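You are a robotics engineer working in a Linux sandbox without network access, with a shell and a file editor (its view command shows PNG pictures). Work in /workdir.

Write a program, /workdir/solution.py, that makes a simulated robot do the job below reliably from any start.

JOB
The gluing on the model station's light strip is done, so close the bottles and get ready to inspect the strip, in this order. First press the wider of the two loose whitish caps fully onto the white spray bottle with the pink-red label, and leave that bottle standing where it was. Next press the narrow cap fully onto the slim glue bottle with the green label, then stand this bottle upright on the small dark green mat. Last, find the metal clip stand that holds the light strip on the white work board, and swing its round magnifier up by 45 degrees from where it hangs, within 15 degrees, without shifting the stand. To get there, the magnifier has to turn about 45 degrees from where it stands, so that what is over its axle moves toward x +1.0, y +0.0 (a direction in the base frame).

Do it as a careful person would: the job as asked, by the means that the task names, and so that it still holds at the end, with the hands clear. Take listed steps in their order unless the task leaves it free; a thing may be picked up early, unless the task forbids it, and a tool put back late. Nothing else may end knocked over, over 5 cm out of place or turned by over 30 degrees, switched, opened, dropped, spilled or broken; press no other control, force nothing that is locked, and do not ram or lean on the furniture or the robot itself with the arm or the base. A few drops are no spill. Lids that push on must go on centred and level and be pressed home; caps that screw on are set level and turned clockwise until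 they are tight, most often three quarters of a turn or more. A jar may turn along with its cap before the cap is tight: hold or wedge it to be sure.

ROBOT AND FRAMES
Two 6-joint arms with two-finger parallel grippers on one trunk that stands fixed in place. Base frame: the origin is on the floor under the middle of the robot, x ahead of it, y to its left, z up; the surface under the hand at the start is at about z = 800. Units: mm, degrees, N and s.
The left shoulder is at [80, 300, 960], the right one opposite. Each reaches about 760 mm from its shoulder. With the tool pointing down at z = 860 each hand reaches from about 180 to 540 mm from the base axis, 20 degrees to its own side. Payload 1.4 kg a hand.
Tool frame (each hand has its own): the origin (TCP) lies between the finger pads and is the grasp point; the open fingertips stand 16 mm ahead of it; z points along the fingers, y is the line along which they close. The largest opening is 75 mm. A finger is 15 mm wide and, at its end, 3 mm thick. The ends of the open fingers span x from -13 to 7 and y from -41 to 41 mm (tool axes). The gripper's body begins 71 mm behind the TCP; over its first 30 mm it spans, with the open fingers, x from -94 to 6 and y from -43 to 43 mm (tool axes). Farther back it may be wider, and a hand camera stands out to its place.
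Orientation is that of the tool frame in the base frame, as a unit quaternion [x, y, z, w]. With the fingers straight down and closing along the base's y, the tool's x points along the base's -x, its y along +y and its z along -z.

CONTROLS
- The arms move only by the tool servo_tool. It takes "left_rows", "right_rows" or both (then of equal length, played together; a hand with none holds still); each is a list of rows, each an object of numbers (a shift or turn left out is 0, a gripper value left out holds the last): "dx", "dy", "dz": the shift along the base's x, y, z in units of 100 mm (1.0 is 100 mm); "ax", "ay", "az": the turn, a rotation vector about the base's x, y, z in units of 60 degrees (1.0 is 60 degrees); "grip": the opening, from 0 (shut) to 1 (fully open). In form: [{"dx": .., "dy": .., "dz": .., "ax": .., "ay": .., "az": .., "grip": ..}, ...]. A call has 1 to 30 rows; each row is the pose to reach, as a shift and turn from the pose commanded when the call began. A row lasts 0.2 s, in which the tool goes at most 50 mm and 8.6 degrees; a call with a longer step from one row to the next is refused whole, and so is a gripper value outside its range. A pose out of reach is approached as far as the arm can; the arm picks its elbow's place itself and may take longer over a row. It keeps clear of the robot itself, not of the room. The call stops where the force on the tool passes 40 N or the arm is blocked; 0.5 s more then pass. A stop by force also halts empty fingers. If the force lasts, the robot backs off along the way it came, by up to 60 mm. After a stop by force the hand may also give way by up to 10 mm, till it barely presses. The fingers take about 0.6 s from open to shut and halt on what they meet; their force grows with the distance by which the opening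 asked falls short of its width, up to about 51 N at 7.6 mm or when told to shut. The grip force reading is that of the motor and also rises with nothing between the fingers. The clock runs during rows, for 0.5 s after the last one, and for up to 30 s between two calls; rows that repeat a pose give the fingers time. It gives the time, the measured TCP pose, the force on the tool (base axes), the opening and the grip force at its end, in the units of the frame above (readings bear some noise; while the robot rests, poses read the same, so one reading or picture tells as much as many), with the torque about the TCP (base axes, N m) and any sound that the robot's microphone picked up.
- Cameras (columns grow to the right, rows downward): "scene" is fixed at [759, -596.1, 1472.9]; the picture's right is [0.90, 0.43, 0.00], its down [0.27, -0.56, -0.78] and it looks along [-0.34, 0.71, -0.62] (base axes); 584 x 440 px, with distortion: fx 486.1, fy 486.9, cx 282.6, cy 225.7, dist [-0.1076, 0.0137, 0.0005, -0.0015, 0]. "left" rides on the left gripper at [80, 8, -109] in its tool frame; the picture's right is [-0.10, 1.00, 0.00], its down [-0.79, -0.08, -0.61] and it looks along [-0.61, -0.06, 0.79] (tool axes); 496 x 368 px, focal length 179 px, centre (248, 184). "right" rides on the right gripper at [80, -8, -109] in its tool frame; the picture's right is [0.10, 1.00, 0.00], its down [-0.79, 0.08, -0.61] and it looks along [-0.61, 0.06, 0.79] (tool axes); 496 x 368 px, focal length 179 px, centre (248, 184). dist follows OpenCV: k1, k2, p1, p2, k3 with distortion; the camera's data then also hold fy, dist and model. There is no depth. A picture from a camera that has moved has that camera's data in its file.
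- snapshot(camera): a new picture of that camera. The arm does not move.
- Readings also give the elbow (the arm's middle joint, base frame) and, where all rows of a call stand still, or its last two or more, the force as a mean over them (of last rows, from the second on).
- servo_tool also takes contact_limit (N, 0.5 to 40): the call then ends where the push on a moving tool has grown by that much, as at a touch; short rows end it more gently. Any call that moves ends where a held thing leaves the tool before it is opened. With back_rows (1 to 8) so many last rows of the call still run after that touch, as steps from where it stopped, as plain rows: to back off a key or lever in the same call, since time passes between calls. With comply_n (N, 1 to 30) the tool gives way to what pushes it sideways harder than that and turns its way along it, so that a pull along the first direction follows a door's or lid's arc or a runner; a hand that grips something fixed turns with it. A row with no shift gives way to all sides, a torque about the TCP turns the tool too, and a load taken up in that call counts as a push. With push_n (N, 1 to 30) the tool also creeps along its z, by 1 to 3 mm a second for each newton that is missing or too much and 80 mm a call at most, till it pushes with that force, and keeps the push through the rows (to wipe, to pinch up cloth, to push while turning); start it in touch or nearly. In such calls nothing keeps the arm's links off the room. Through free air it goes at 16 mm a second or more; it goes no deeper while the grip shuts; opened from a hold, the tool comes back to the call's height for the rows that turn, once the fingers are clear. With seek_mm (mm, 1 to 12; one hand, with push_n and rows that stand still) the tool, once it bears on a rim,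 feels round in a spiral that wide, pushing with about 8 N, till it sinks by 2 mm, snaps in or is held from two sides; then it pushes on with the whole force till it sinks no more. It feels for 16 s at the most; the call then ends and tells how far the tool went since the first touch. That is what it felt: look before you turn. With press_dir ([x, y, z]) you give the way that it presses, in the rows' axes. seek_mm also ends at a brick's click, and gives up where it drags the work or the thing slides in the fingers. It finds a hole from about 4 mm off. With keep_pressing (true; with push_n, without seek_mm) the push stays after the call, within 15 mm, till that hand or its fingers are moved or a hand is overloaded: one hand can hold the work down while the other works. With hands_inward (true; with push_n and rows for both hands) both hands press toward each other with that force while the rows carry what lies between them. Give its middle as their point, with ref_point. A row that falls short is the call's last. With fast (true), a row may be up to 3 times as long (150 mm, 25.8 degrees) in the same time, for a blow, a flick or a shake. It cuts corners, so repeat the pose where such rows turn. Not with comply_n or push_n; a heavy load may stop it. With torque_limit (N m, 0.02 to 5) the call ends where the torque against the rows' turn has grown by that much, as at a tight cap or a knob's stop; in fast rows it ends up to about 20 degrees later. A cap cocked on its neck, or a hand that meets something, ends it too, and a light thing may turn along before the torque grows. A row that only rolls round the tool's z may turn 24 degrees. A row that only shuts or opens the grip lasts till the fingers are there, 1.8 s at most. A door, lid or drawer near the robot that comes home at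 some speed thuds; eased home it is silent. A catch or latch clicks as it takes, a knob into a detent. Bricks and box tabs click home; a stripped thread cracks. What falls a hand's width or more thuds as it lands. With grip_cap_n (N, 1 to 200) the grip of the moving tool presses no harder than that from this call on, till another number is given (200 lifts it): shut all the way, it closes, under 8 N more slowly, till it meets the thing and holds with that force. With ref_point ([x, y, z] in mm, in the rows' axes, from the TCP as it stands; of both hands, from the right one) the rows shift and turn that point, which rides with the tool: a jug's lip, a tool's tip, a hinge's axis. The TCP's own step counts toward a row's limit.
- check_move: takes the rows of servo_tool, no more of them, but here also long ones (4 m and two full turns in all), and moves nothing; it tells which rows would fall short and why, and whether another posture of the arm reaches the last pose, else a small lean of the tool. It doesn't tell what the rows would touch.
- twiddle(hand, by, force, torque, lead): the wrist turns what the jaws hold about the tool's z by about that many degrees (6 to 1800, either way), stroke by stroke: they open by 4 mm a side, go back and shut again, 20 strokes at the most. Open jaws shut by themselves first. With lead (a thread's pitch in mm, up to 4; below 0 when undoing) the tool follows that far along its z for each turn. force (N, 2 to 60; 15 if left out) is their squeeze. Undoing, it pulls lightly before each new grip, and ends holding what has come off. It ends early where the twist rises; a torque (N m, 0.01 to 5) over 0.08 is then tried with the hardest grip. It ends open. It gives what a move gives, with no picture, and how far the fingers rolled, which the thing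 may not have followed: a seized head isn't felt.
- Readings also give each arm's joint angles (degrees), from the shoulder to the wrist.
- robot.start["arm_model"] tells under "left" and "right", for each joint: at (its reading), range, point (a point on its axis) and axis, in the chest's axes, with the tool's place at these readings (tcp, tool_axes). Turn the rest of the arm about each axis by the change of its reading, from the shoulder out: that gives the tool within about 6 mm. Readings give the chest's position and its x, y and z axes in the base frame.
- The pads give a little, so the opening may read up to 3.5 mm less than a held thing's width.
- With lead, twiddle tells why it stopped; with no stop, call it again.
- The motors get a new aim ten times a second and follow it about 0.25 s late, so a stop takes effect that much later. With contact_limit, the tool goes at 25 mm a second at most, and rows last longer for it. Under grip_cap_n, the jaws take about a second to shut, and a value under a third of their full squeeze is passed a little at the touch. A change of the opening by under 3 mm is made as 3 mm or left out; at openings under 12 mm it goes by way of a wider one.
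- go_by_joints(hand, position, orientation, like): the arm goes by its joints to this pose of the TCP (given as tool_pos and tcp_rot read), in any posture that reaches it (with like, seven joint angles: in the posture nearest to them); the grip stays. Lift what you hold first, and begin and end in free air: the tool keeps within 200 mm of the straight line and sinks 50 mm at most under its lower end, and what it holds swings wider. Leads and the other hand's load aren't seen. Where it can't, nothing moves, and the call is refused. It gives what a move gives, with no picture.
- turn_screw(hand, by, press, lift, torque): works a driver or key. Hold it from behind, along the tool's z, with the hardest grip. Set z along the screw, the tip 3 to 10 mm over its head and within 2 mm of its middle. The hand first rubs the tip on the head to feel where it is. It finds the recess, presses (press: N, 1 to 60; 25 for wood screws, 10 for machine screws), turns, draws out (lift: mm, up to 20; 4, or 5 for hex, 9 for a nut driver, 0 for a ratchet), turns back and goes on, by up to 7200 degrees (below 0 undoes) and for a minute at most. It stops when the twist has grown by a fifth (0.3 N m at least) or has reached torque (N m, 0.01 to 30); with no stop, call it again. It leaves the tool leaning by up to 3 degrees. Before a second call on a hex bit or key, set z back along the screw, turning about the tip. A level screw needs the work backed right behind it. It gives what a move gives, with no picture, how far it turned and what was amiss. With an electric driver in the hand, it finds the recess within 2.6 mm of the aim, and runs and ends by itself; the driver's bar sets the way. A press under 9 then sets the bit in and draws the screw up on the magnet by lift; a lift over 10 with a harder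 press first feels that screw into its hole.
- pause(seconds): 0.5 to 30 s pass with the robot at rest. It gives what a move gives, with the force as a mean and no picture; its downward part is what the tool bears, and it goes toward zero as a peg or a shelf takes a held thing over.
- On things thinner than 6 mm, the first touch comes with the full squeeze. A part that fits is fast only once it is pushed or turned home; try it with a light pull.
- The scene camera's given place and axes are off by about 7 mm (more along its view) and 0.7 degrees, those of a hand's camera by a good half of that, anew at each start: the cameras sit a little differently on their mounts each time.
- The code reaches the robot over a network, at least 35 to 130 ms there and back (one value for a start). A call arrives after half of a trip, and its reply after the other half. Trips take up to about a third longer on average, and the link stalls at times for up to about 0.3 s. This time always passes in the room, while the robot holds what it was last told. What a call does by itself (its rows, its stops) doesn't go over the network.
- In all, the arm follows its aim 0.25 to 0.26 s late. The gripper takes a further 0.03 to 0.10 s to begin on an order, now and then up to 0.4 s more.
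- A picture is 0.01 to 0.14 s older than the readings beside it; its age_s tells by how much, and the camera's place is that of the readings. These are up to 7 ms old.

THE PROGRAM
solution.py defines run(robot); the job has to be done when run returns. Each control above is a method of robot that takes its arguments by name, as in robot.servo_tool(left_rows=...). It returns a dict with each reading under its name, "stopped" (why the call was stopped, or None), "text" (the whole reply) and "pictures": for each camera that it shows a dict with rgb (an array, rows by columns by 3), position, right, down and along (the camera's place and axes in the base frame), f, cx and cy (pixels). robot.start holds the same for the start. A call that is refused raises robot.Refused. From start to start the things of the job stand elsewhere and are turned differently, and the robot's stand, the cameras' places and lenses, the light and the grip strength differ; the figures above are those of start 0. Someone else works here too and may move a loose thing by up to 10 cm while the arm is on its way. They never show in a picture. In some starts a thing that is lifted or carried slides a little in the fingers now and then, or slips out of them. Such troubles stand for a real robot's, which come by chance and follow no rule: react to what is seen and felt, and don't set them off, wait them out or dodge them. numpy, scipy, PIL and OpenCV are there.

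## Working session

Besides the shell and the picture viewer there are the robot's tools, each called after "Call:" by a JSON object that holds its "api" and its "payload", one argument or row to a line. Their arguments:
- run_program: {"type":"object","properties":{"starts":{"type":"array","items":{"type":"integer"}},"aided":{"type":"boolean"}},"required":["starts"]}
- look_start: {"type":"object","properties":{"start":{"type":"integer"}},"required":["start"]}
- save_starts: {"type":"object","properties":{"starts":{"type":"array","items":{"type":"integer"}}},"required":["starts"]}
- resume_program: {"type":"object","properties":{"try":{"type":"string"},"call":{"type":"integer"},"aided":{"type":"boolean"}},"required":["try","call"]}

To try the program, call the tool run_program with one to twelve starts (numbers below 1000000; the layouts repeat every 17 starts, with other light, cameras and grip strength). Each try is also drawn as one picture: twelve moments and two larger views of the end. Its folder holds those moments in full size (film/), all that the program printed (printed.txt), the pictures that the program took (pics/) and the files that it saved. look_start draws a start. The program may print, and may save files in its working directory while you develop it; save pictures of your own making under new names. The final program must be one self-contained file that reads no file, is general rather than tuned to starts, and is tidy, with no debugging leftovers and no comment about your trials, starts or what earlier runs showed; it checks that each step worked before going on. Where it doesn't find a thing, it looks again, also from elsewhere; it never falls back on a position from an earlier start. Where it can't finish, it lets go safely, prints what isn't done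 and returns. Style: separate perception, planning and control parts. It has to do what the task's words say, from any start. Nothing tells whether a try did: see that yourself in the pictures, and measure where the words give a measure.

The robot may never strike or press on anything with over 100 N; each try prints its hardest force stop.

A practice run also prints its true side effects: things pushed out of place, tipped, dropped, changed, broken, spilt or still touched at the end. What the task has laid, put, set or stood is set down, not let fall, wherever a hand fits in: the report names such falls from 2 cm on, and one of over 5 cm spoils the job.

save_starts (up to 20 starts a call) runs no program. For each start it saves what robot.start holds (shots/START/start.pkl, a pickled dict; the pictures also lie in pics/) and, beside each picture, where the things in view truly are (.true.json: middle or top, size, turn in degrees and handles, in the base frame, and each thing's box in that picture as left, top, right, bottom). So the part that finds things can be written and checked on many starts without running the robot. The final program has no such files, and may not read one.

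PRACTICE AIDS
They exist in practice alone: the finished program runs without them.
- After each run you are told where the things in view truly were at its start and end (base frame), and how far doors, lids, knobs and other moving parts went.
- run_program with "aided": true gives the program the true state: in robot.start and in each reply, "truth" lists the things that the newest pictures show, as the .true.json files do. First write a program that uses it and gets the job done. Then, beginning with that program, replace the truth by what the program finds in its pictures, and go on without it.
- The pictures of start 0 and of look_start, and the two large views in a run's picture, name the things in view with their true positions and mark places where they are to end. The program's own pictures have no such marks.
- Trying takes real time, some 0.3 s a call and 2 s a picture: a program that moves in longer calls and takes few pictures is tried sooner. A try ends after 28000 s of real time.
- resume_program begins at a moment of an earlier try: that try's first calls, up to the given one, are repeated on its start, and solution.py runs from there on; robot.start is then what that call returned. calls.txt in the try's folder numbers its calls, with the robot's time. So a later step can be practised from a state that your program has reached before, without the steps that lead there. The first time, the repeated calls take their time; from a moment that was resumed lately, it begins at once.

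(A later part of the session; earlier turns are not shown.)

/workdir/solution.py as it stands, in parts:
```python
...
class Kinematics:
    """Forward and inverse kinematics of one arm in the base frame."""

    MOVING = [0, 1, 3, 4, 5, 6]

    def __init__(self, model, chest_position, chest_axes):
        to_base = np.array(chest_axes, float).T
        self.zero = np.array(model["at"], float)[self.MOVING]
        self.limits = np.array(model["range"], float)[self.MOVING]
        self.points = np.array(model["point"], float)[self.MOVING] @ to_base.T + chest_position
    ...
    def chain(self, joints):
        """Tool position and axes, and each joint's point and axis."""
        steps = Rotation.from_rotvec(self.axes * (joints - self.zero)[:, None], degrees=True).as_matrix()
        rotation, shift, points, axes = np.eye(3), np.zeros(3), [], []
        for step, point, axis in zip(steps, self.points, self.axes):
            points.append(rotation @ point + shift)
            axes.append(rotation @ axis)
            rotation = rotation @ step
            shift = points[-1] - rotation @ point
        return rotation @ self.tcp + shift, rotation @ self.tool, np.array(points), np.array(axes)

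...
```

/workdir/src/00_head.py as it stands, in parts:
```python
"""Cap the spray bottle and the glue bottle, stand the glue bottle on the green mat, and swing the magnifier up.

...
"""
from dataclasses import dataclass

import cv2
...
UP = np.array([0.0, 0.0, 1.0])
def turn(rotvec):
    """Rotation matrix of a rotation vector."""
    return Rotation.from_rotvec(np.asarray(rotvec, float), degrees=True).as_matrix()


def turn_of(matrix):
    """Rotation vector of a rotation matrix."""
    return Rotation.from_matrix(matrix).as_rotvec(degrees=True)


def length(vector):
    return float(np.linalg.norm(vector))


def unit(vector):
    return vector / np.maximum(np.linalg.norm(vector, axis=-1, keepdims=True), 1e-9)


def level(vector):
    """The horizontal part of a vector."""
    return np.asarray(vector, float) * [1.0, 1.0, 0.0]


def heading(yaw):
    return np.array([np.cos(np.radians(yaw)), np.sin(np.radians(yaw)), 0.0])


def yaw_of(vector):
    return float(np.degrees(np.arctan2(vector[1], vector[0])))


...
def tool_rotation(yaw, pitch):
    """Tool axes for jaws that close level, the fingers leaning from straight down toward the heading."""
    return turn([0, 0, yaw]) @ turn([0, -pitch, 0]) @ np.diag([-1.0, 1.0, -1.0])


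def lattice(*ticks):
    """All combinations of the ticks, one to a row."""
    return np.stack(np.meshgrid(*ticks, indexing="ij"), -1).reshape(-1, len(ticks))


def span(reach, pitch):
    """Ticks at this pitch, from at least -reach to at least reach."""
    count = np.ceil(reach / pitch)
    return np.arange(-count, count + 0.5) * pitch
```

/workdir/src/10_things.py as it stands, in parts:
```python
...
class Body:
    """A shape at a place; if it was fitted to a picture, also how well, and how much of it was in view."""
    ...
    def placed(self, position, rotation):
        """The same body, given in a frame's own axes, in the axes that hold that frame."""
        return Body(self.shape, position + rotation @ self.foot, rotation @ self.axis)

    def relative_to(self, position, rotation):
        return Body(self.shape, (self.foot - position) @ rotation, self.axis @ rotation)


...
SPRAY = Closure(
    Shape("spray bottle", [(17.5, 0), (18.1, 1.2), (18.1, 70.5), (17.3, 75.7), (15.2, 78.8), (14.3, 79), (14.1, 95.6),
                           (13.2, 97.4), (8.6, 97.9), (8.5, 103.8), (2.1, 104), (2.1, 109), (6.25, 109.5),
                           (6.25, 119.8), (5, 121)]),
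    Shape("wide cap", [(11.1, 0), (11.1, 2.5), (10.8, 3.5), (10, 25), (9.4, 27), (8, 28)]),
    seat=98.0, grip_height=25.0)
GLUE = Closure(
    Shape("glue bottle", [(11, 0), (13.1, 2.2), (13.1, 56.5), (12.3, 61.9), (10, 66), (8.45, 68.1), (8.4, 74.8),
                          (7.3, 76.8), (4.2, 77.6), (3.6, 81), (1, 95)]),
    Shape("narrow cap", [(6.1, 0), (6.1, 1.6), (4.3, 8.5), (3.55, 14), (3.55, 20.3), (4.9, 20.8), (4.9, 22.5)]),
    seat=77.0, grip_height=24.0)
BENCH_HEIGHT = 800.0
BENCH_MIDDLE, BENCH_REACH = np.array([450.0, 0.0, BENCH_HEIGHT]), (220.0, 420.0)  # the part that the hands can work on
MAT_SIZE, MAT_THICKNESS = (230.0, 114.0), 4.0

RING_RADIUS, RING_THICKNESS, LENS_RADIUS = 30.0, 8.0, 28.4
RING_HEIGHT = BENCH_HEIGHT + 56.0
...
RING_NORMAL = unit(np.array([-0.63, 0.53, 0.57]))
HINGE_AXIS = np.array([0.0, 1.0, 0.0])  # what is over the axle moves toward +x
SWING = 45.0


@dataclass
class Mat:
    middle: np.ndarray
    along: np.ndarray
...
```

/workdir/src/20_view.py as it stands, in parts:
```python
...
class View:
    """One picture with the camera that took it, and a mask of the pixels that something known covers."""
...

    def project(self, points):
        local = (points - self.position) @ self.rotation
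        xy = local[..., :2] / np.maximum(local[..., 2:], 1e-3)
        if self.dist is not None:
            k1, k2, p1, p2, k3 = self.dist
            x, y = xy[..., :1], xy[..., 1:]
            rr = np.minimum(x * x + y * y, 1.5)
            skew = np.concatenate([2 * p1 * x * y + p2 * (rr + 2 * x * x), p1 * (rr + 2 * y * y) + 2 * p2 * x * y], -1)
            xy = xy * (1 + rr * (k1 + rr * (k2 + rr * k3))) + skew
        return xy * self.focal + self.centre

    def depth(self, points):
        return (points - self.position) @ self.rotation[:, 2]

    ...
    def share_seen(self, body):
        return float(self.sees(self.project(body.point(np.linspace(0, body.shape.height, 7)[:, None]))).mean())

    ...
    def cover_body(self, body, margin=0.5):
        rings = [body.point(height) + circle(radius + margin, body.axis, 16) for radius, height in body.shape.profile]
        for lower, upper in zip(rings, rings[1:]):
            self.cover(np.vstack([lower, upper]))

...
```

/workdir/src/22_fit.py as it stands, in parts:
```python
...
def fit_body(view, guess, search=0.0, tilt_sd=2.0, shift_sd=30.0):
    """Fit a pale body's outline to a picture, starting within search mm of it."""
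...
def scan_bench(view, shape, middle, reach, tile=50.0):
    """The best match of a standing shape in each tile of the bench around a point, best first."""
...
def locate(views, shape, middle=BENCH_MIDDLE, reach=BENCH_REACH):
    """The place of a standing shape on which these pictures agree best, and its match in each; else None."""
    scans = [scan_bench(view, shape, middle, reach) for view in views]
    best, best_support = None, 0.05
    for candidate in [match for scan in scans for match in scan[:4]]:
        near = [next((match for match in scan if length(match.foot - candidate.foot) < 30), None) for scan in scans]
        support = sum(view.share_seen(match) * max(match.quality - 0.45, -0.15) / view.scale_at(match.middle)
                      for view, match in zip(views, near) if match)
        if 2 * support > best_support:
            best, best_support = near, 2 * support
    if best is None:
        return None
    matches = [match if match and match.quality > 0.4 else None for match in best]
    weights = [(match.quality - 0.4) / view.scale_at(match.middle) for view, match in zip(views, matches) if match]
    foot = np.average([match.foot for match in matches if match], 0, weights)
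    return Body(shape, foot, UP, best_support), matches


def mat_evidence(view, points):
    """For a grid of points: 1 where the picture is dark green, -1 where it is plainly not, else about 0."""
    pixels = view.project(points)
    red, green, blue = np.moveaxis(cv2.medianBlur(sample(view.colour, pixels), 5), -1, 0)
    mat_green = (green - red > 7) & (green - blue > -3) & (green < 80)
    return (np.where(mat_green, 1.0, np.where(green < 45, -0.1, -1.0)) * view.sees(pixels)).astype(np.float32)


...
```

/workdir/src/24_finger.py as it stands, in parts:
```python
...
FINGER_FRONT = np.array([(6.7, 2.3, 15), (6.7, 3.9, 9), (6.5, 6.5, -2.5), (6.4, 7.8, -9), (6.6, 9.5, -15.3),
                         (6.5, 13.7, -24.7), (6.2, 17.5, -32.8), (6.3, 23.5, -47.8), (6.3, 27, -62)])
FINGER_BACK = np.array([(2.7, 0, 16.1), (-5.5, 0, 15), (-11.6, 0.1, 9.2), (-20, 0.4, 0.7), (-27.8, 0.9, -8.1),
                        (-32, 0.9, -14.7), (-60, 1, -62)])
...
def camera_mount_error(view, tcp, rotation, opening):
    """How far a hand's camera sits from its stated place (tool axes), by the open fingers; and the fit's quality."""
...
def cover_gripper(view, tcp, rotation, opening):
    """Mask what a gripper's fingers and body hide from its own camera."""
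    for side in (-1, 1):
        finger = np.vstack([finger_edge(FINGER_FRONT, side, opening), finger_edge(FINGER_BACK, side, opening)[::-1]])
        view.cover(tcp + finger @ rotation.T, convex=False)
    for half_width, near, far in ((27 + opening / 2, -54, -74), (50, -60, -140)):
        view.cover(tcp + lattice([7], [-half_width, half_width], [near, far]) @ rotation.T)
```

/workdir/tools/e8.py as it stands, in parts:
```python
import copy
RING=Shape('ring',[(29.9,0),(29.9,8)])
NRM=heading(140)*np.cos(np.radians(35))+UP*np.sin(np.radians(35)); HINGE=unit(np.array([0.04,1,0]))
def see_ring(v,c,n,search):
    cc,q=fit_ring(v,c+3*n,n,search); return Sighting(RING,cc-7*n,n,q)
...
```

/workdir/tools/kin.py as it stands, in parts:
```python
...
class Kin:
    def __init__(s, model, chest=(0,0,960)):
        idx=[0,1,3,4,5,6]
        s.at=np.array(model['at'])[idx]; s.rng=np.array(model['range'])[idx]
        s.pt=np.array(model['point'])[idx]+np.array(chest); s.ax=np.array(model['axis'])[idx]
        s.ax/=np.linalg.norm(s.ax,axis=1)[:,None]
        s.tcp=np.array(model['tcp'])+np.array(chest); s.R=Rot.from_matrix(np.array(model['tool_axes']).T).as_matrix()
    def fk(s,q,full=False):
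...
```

```bash
cd /workdir && cat > src/26_bench.py <<'E'


class Bench:
    """What has been seen on the bench so far."""

    def __init__(self):
        self.shapes = [SPRAY.bottle, GLUE.bottle, SPRAY.cap, GLUE.cap]  # all that stands loose, the larger first
        self.bodies = {}
        self.mat = None
        self.magnifier = None

    def put(self, body):
        self.shapes = sorted([shape for shape in self.shapes if shape.name != body.name] + [body.shape],
                             key=lambda shape: -shape.height)
        self.bodies[body.name] = body

    def take(self, name):
        self.shapes = [shape for shape in self.shapes if shape.name != name]
        self.bodies.pop(name, None)

    def locate_all(self, views):
        """Place everything by what these pictures agree on. Returns the names of the things not found."""
        views, missing = [view.copy() for view in views], set()
        for shape in self.shapes:
            body, matches = locate(views, shape)
            if body is None:
                missing.add(shape.name)
                continue
            self.bodies[shape.name] = body
            for view, match in zip(views, matches):
                view.cover_body(match or body, 2.0)
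        return missing

    def refresh(self, view):
        """Measure anew all that stands in plain view. Returns the names of the things found."""
        view, found = view.copy(), set()
        for shape in self.shapes:
            known = self.bodies.get(shape.name)
            if known is None:
                continue
            if view.share_seen(known) > 0.5 and view.depth(known.middle) < 420:
                body = refind(view, known, 25.0) or refind(view, known, 125.0)
                if body is not None:
                    self.bodies[shape.name] = body
                    found.add(shape.name)
            view.cover_body(self.bodies[shape.name], 1.5)
        return found

    def cover_others(self, view, name):
        for body in self.bodies.values():
            if body.name != name:
                view.cover_body(body, 1.5)

    def obstacles(self, *ignored):
        """Upright cylinders that hold what is in the way: rows of x, y, top and radius."""
        rows = [np.r_[body.point(height), radius] for body in self.bodies.values() if body.name not in ignored
                for radius, height in body.shape.profile]
        if self.mat is not None:
            for setback, top in WORK_BOARD:
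                middle = self.mat.middle + self.mat.across * (MAT_SIZE[1] / 2 + setback + 5000)
                rows.append(np.r_[middle[:2], BENCH_HEIGHT + top, 5000])
        if self.magnifier is not None:
            rows.append(np.r_[self.magnifier.hinge + 20 * UP, 35])
            if "magnifier" not in ignored:
                rows.append(np.r_[self.magnifier.middle + RING_RADIUS * UP, RING_RADIUS + 2])
        return np.array(rows).reshape(-1, 4)
E
cat > src/30_plan.py <<'E'


# ======================================================================================================================
# Planning
# ======================================================================================================================

class Setback(Exception):
    """Something did not go as expected, so the step has to be begun anew."""


class Kinematics:
    """Forward and inverse kinematics of one arm in the base frame."""

    MOVING = [0, 1, 3, 4, 5, 6]

    def __init__(self, model, chest_position, chest_axes):
        to_base = np.array(chest_axes, float).T
        self.zero = np.array(model["at"], float)[self.MOVING]
        self.limits = np.array(model["range"], float)[self.MOVING]
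        self.points = np.array(model["point"], float)[self.MOVING] @ to_base.T + chest_position
        self.axes = unit(np.array(model["axis"], float)[self.MOVING] @ to_base.T)
        self.tcp = to_base @ np.array(model["tcp"], float) + chest_position
        self.tool = Rotation.from_matrix(to_base @ np.array(model["tool_axes"], float).T).as_matrix()

    def chain(self, joints):
        """Tool position and axes, and each joint's point and axis."""
        steps = turn(self.axes * (joints - self.zero)[:, None])
        rotation, shift, points, axes = np.eye(3), np.zeros(3), [], []
        for step, point, axis in zip(steps, self.points, self.axes):
            points.append(rotation @ point + shift)
            axes.append(rotation @ axis)
            rotation = rotation @ step
            shift = points[-1] - rotation @ point
        return rotation @ self.tcp + shift, rotation @ self.tool, np.array(points), np.array(axes)

    def forward(self, joints):
        return self.chain(joints)[:2]

    def inverse(self, position, rotation, seed, margin, offsets=0.0):
        """Joint angles for a pose, this far inside their ranges; None if it is out of reach."""
        low, high = self.limits[:, 0] + margin, self.limits[:, 1] - margin
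        low[2] += 3 * margin
        joints = np.array(seed, float)
        for _ in range(40):
            at, axes_now, points, axes = self.chain(joints + offsets)
            error = np.r_[position - at, 200 * np.radians(turn_of(rotation @ axes_now.T))]
            if length(error) < 0.02:
                return joints
            jacobian = np.vstack([np.cross(axes, at - points).T, 200 * axes.T])
            step = np.degrees(np.linalg.solve(jacobian.T @ jacobian + 25 * np.eye(6), jacobian.T @ error))
            moved = np.clip(joints + step * min(1.0, 20 / np.abs(step).max()), low, high)
            if np.abs(moved - joints).max() < 1e-3:
                break
            joints = moved
        return None


FULL_OPENING = 75.0
CAMERA_PLACE = np.array([80.0, 0.0, -109.0])
LOOKOUT_HEIGHT = BENCH_HEIGHT + 165.0  # the fingers pass well over the bottles
GRIP_LEAD = 4.0  # a cap's axis lies this far ahead of the tool's point, in the middle of the pads


def hand_spheres(opening, held=None):
    """Spheres that hold a hand, its camera and its load: rows of x, y, z and radius in tool axes."""
    rows = [(80, 0, -112, 24), (50, 0, -125, 14), (20, 0, -135, 14),
            (-44, 0, -115, 40), (-44, 0, -160, 42), (-90, 0, -166, 40)]
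    rows += [(x, y, -82, 17) for x in (-79, -44, -9) for y in (-42, -14, 14, 42)]
    for z in (13, 6, -2, -10, -20, -30, -42, -54):
        back = np.interp(-z, -FINGER_BACK[1:, 2], FINGER_BACK[1:, 0])
        radius = max(2.5, np.interp(-z, -FINGER_FRONT[:, 2], FINGER_FRONT[:, 1]) / 2)
        rows += [(x, side * (opening / 2 + radius), z, radius)
                 for side in (-1, 1) for x in np.linspace(back + radius, 7 - radius, 3)]
    if held is not None:
        radius = held.shape.radius
        rows += [(*held.point(height), radius) for height in np.linspace(radius / 2, held.shape.height - radius / 2, 6)]
    return np.array(rows, float)


def placed_spheres(spheres, poses):
    return np.vstack([np.c_[position + spheres[:, :3] @ rotation.T, spheres[:, 3]] for position, rotation in poses])


def clearance(spheres, obstacles):
    """The least gap between spheres and upright cylinders."""
    if not len(obstacles):
        return np.inf
    beside = np.linalg.norm(spheres[:, None, :2] - obstacles[:, :2], axis=-1) - obstacles[:, 3]
    above = spheres[:, None, 2] - obstacles[:, 2]
    return float((np.hypot(np.maximum(beside, 0), np.maximum(above, 0)) - spheres[:, 3:]).min())


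def sight_clearance(pose, body, obstacles):
    """How far other things keep from the hand camera's line of sight through a body."""
    eye = pose[0] + pose[1] @ CAMERA_PLACE
    points = body.middle + np.arange(-100.0, 101.0, 10.0)[:, None] * unit(body.middle - eye)
    points = points[points[:, 2] > BENCH_HEIGHT]
    return clearance(np.c_[points, np.full(len(points), body.shape.radius)], obstacles)


def straight(start, goal, step):
    """Poses along the straight way from one pose to another, at most step mm and a quarter as many degrees apart."""
    swing = turn_of(goal[1] @ start[1].T)
    count = max(1, int(np.ceil(max(length(goal[0] - start[0]), 4 * length(swing)) / step)))
    shares = np.arange(1, count + 1) / count
    return [(start[0] + share * (goal[0] - start[0]), turn(share * swing) @ start[1]) for share in shares]


def shifted(pose, shift):
    return pose[0] + shift, pose[1]


def plan_route(arm, goal, obstacles, step, wanted=25.0):
    """Poses that take a hand clear of everything to a goal: directly, else by way of a height or a side step."""
    start, spheres = arm.pose, hand_spheres(arm.opening, arm.held)
    at_ends = min(clearance(placed_spheres(spheres, [pose]), obstacles) for pose in (start, goal))
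    aside = np.cross(UP, unit(level(goal[0] - start[0])))
    ways = [[goal]]
    for bend in (-180, -120, -60, 60, 120, 180):
        position, rotation = straight(start, goal, 1e4)[0][0], straight(start, goal, 1e4)[0][1]
        halfway = (start[0] + position) / 2 + bend * aside, turn(turn_of(rotation @ start[1].T) / 2) @ start[1]
        ways.append([halfway, goal])
    for height, back in lattice(BENCH_HEIGHT + np.array([80, 110, 140, 170, 200, 230]), [0, 40, 80, 130]):
        rises = [max(height - pose[0][2], 0) for pose in (start, goal)]
        ways.append([shifted(pose, rise * UP - min(back, 2 * rise) * heading(arm.bearing(pose[0])))
                     for pose, rise in zip((start, goal), rises)] + [goal])
    routes = []
    for way in ways:
        poses = [pose for leg in zip([start] + way, way) for pose in straight(*leg, step)]
        gaps = np.array([clearance(placed_spheres(spheres, [pose]), obstacles) for pose in poses])
        from_ends = np.array([min(length(pose[0] - start[0]), length(pose[0] - goal[0])) for pose in poses])
        shortfall = np.maximum(np.minimum(wanted, at_ends + from_ends / 4) - gaps, 0).max()
        if gaps.min() > min(at_ends - 2, 3):
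            climb = max(pose[0][2] for pose in poses) - max(start[0][2], goal[0][2])
            routes.append((len(poses) * step + 40 * shortfall + (1 if arm.held is None else 4) * max(climb, 0), poses))
    for _, poses in sorted(routes, key=lambda route: route[0]):
        if arm.trace(poses) is not None:
            return poses
    raise Setback(f"the {arm.name} hand has no clear way")


def plan_lookout(arm, point, distance=50.0):
    """A pose over the bottles' height, this far short of a point, from which a hand's camera sees it well."""
    yaw = arm.bearing(point)
    for back, pitch in lattice(distance + np.array([0, 40, 80, 120, 160]), [30, 35, 40]):
        pose = level(point) - back * heading(yaw) + LOOKOUT_HEIGHT * UP, tool_rotation(yaw, pitch)
        if arm.solve(*pose, margin=5.0) is not None:
            return pose
    raise Setback(f"the {arm.name} hand cannot get a view")


def grip_pose(foot, height, rotation):
    """The pose that has an upright thing in the middle of the pads, at this height over its foot."""
    return foot + height * UP - GRIP_LEAD * unit(level(rotation[:, 2])), rotation


def plan_stance(arm, body, height, pitch, opening, obstacles, rise=40.0, push=0.0):
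    """The best way to turn a hand at this pitch for work on a body, coming down by rise: its cost and its rotation."""
    spheres, stances = hand_spheres(opening), []
    for swerve in range(-60, 61, 12):
        pose = grip_pose(body.foot, height, tool_rotation(arm.bearing(body.foot) + swerve, pitch))
        gap = clearance(placed_spheres(spheres, [shifted(pose, up * UP) for up in (0, rise / 2, rise)]), obstacles)
        cost = 0.2 * abs(swerve) + 1.5 * max(20 - gap, 0) + 0.7 * max(8 - sight_clearance(pose, body, obstacles), 0)
        if gap > 3:
            stances.append((cost, pose))
    for cost, pose in sorted(stances, key=lambda stance: stance[0]):
        if arm.can_push(pose, push) and arm.solve(*shifted(pose, rise * UP)) is not None:
            return cost + 0.02 * max(length(level(pose[0] - arm.base)) - 450, 0), pose[1]
    return np.inf, None


def plan_cap_pick(arm, cap, closure, pitch, obstacles):
    return plan_stance(arm, cap, closure.grip_height, pitch, 2 * cap.shape.radius + 22, obstacles, rise=25.0)


def plan_cap_press(arm, bottle, closure, pitch, obstacles):
    rise = closure.bottle.height - closure.seat + 15
    return plan_stance(arm, bottle, closure.seat + closure.grip_height, pitch, 2 * closure.cap.radius + 16, obstacles,
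                       rise=rise, push=PRESS_LIMIT)


def plan_capping(arms, closure, bench):
    """The arm and the pitch that suit both the cap and its bottle best."""
    cap, bottle = bench.bodies[closure.cap.name], bench.bodies[closure.bottle.name]
    options = [(abs(pitch - 30) * 1.5
                + plan_cap_pick(arm, cap, closure, pitch, bench.obstacles(cap.name))[0]
                + plan_cap_press(arm, bottle, closure, pitch, bench.obstacles(cap.name, bottle.name))[0], arm, pitch)
               for arm in arms for pitch in (25, 30, 35, 40, 45)]
    cost, arm, pitch = min(options, key=lambda option: option[0])
    if cost == np.inf:
        raise Setback(f"no hand can bring the {cap.name} to its bottle")
    return arm, pitch


def plan_bottle_grip(arm, bottle, pitch, obstacles):
    return plan_stance(arm, bottle, CARRY_GRIP_HEIGHT, pitch, 2 * bottle.shape.radius + 26, obstacles, rise=30.0)


def plan_mat_spot(arm, shape, pitch, bench):
    """The best spot on the mat for a bottle: its cost, the foot's place and the hand's rotation."""
    mat, obstacles, best = bench.mat, bench.obstacles(shape.name), (np.inf, None, None)
    for along, across in sorted(lattice(span(60, 20), [-24, -12, 0]), key=length):
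        foot = mat.middle + along * mat.along + across * mat.across
        off_middle = 0.25 * abs(along) + 0.5 * abs(across)
        if off_middle < best[0]:
            cost, rotation = plan_bottle_grip(arm, Body(shape, foot, UP), pitch, obstacles)
            best = min(best, (cost + off_middle, foot, rotation), key=lambda spot: spot[0])
    return best


def plan_carry(arms, bottle, bench):
    """The arm and the pitch that suit both a bottle and the mat best."""
    options = []
    for arm in arms:
        for pitch in (40, 45, 50, 55, 60):
            cost = 0.5 * abs(pitch - 45) + plan_bottle_grip(arm, bottle, pitch, bench.obstacles(bottle.name))[0]
            if cost < min([option[0] for option in options], default=np.inf):
                options.append((cost + plan_mat_spot(arm, bottle.shape, pitch, bench)[0], arm, pitch))
    cost, arm, pitch = min(options, key=lambda option: option[0], default=(np.inf, None, None))
    if cost == np.inf:
        raise Setback(f"no hand can bring the {bottle.name} to the mat")
    return arm, pitch


def plan_ring_grip(arm, ring):
    """The pose with the jaws across the magnifier, turned along with it as far as the arm's reach allows."""
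    for pitch in range(RING_GRIP_PITCH, 130, 2):
        rotation = ring.swung @ tool_rotation(yaw_of(-RING_NORMAL), pitch)
        pose = ring.middle + rotation @ [3.0, 0.0, 2.0], rotation
        if arm.solve(*pose, margin=5.0) is not None:
            return pose
    raise Setback("the magnifier is out of reach")
E
cat > src/40_arm.py <<'E'


# ======================================================================================================================
# Control
# ======================================================================================================================

class Arm:
    """One arm with its gripper and camera. Its poses are the readings, corrected by what its camera has shown."""

    FRICTION_LAG = np.array([0.2, 0.55, 0.55, 0.55, 0.3, 0.3])  # how far each joint stays behind its aim
    STIFFNESS = np.radians([80.0, 80.0, 80.0, 10.0, 10.0, 10.0]) * 1000  # N mm for each degree

    def __init__(self, robot, name):
        start = robot.start
        self.robot, self.name = robot, name
        self.kinematics = Kinematics(start["arm_model"][name], start["chest position"], start["chest axes"])
        self.base = self.kinematics.points[0]
        self.side = np.sign(self.base[1])
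        self.offsets, self.offset_covariance = np.zeros(6), np.eye(3) * 3.0 ** 2
        self.held = None  # the body between the jaws, in tool axes
        self.sounds = []
        self.read(start)
        self.aim, self.aim_known = self.joints, True
        view = View(start["pictures"][name])
        tcp, rotation = self.pose
        self.camera_position, self.camera_rotation = (view.position - tcp) @ rotation, rotation.T @ view.rotation
        self.camera_checked = False
        self.check_camera(view)

    def read(self, reply):
        rough = np.array(reply[f"{self.name}_joint angles"], float)[Kinematics.MOVING]
        rotation = Rotation.from_quat(reply[f"{self.name}_tcp_rot"]).as_matrix()
        exact = self.kinematics.inverse(np.array(reply[f"{self.name}_tool_pos"], float), rotation, rough, -5.0)
        self.joints = exact if exact is not None and np.abs(exact - rough).max() < 2 else rough
        self.opening = float(reply[f"{self.name}_gripper_width"])
        self.sounds += re.findall("snap|pop|thud", str(reply.get("heard", "")))

    @property
    def pose(self):
        return self.kinematics.forward(self.joints + self.offsets)

    @property
    def load(self):
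        """The held body in the base frame."""
        return self.held.placed(*self.pose)

    def bearing(self, point):
        return yaw_of(point - self.base)

    def spheres(self):
        """Spheres that hold the whole arm."""
        points = self.kinematics.chain(self.joints + self.offsets)[2]
        links = np.vstack([np.linspace(a, b, 9) for a, b in zip(points[:4], points[1:5])])
        hand = placed_spheres(hand_spheres(self.opening, self.held), [self.pose])
        return np.vstack([np.c_[links, np.full(len(links), 50.0)], hand + [0, 0, 0, 8]])

    def solve(self, position, rotation, seed=None, margin=3.0):
        """The joint readings at which the tool truly has this pose, or None."""
        seed = np.r_[-self.bearing(position), self.kinematics.zero[1:]] if seed is None else seed
        return self.kinematics.inverse(position, rotation, seed, margin, self.offsets)

    def trace(self, poses, margin=1.5):
        """The joint readings along a row of poses, or None if one is out of reach."""
        path = [self.joints]
        for pose in poses:
            path.append(self.solve(*pose, path[-1], margin))
            if path[-1] is None:
                return None
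        return path[1:]

    def bend_for(self, joints, point, force):
        """How far ahead of these joints to aim so that the tool exerts this force at this point."""
        _, _, points, axes = self.kinematics.chain(joints + self.offsets)
        return np.cross(axes, point - points) @ force / self.STIFFNESS

    def can_push(self, pose, force):
        joints = self.solve(*pose)
        if joints is None:
            return False
        aim = joints + self.bend_for(joints, pose[0], -force * UP)
        return bool(np.all((aim > self.kinematics.limits[:, 0] + 1) & (aim < self.kinematics.limits[:, 1] - 1)))

    def mount(self, view):
        tcp, rotation = self.pose
        view.position, view.rotation = tcp + rotation @ self.camera_position, rotation @ self.camera_rotation

    def check_camera(self, view):
        """Find the camera's true place on the hand from its view of the open fingers."""
        error, quality = camera_mount_error(view, *self.pose, self.opening)
        if quality > 0.6:
            self.camera_position, self.camera_checked = self.camera_position + error, True
            self.mount(view)

    def look(self):
        reply = self.robot.snapshot(camera=self.name)
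        self.sounds += re.findall("snap|pop|thud", str(reply.get("heard", "")))
        view = View(reply["pictures"][self.name])
        self.mount(view)
        if not self.camera_checked and self.opening > 60 and self.held is None:
            self.check_camera(view)
        cover_gripper(view, *self.pose, self.opening)
        return view

    def learn_plumb(self, view, bottle):
        """Correct the wrist's offsets, and the view, so that a standing bottle is upright. Returns that bottle."""
        seen = bottle.relative_to(*self.pose)
        axes = self.kinematics.chain(self.joints + self.offsets)[3][3:, :2].T
        spread = self.offset_covariance + np.eye(3) * 0.2 ** 2
        noise = 2 * bottle.tilt_covariance + np.eye(2) * 0.3 ** 2
        gain = spread @ axes.T @ np.linalg.inv(axes @ spread @ axes.T + noise)
        self.offsets[3:] += gain @ np.degrees(np.cross(bottle.axis, UP))[:2]
        self.offset_covariance = spread - gain @ axes @ spread
        self.mount(view)
        return seen.placed(*self.pose)

    def play(self, aims, opening=None, **options):
        """Run through joint aims, a row each unless they lie too far apart."""
        dense = [self.aim]
        for aim in aims:
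            (p0, r0), (p1, r1) = self.kinematics.forward(dense[-1]), self.kinematics.forward(aim)
            count = 1 + int(max(length(p1 - p0) / 45, length(turn_of(r1 @ r0.T)) / 7.5))
            dense += list(np.linspace(dense[-1], aim, count + 1)[1:])
        for first in range(1, len(dense), 30):
            origin, axes = self.kinematics.forward(self.aim)
            rows = []
            for aim in dense[first:first + 30]:
                position, rotation = self.kinematics.forward(aim)
                values = np.r_[(position - origin) / 100, turn_of(rotation @ axes.T) / 60]
                rows.append(dict(zip(("dx", "dy", "dz", "ax", "ay", "az"), values.tolist())))
                if opening is not None:
                    rows[-1]["grip"] = float(np.clip(opening / FULL_OPENING, 0, 1))
            try:
                reply = self.robot.servo_tool(**{f"{self.name}_rows": rows}, **options)
            except self.robot.Refused as refusal:
                raise Setback(f"a move was refused: {refusal}") from refusal
            self.read(reply)
            self.aim = aim
            if reply["stopped"]:
                self.aim, self.aim_known = self.joints, False
                raise Setback(f"the {self.name} arm was stopped: {reply['stopped']}")

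    def follow(self, poses, **options):
        """Take the tool through these poses, aiming each joint ahead by its friction lag."""
        path = self.trace(poses, margin=0.5)
        if path is None:
            raise Setback(f"a pose is out of the {self.name} arm's reach")
        aims, lead = [], self.aim - self.joints
        for before, joints in zip([self.joints] + path, path):
            lead = np.clip(lead + 6 * (joints - before), -self.FRICTION_LAG, self.FRICTION_LAG)
            aims.append(joints + lead)
        self.play(aims, **options)
        return lead

    def travel(self, goal, obstacles, step=28.0):
        """Go through free air to a pose, easing into it."""
        poses = plan_route(self, goal, obstacles, step)
        lead = self.follow(poses[:-1] + straight(([self.pose] + poses)[-2], goal, step / 3))
        if not self.aim_known:
            self.aim, self.aim_known = self.joints + lead, True

    def slide(self, position, rotation=None, step=4.0):
        """Go slowly and straight to a pose close by."""
        start = self.pose
        self.follow(straight(start, (position, start[1] if rotation is None else rotation), step))

    def push(self, pose, lead, force):
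        """Aim so that the held body is pressed down with this force while the tool has this pose."""
        joints = self.solve(*pose, self.joints, 0.5)
        if joints is None:
            raise Setback(f"the {self.name} arm cannot press there")
        aim = joints + lead + self.bend_for(joints, self.held.placed(*pose).foot, -force * UP)
        count = 1 + int(length(self.kinematics.forward(aim)[0] - self.kinematics.forward(self.aim)[0]) / 8)
        self.play(list(np.linspace(self.aim, aim, count + 1)[1:]) + [aim] * 3)

    def open_to(self, opening):
        self.held = None
        self.play([self.aim] * 2, opening)

    def shut(self, force):
        self.play([self.aim] * 2, 0.0, grip_cap_n=force)
E
python - <<'E'
import re
p='/workdir/src/00_head.py'; s=open(p).read()
s=s.replace("from dataclasses import dataclass\n","import copy\nimport re\nfrom dataclasses import dataclass\n"); open(p,'w').write(s)
p='/workdir/src/20_view.py'; s=open(p).read()
s=s.replace("    def project(self, points):","    def copy(self):\n        view = copy.copy(self)\n        view.hidden = self.hidden.copy()\n        return view\n\n    def project(self, points):"); open(p,'w').write(s)
p='/workdir/src/22_fit.py'; s=open(p).read()
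s=s.replace('''and its match in each; else None."""''','''or None; and its match in each."""''').replace("    if best is None:\n        return None\n    matches","    if best is None:\n        return None, []\n    matches")
s=s.replace('''def mat_evidence(''','''def refind(view, known, reach):
    """A body that stands within reach of its known place, measured anew; or None."""
    for match in scan_bench(view, known.shape, known.foot, (reach, reach))[:3]:
        if match.quality > 0.3:
            body = fit_body(view, match, search=12.0, tilt_sd=4.0 if known.shape.height > 50 else 1.0)
            if body.quality > 0.55 and body.seen > 0.4 and abs(body.foot[2] - BENCH_HEIGHT) < 35:
                return body
    return None


def mat_evidence(''')
open(p,'w').write(s)
p='/workdir/src/10_things.py'; s=open(p).read()
s=s.replace("MAT_SIZE, MAT_THICKNESS = (230.0, 114.0), 4.0\n","MAT_SIZE, MAT_THICKNESS = (230.0, 114.0), 4.0\nWORK_BOARD = ((0.0, 35.0), (150.0, 200.0))  # beyond the mat's far edge: from what distance on things stand how high\n")
s=s.replace("SWING = 45.0\n","SWING = 45.0\n\nPRESS_LIMIT = 26.0\nCARRY_GRIP_HEIGHT = 48.0\nRING_GRIP_PITCH = 58\n")
open(p,'w').write(s)
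E
```

```text
(no output)
```

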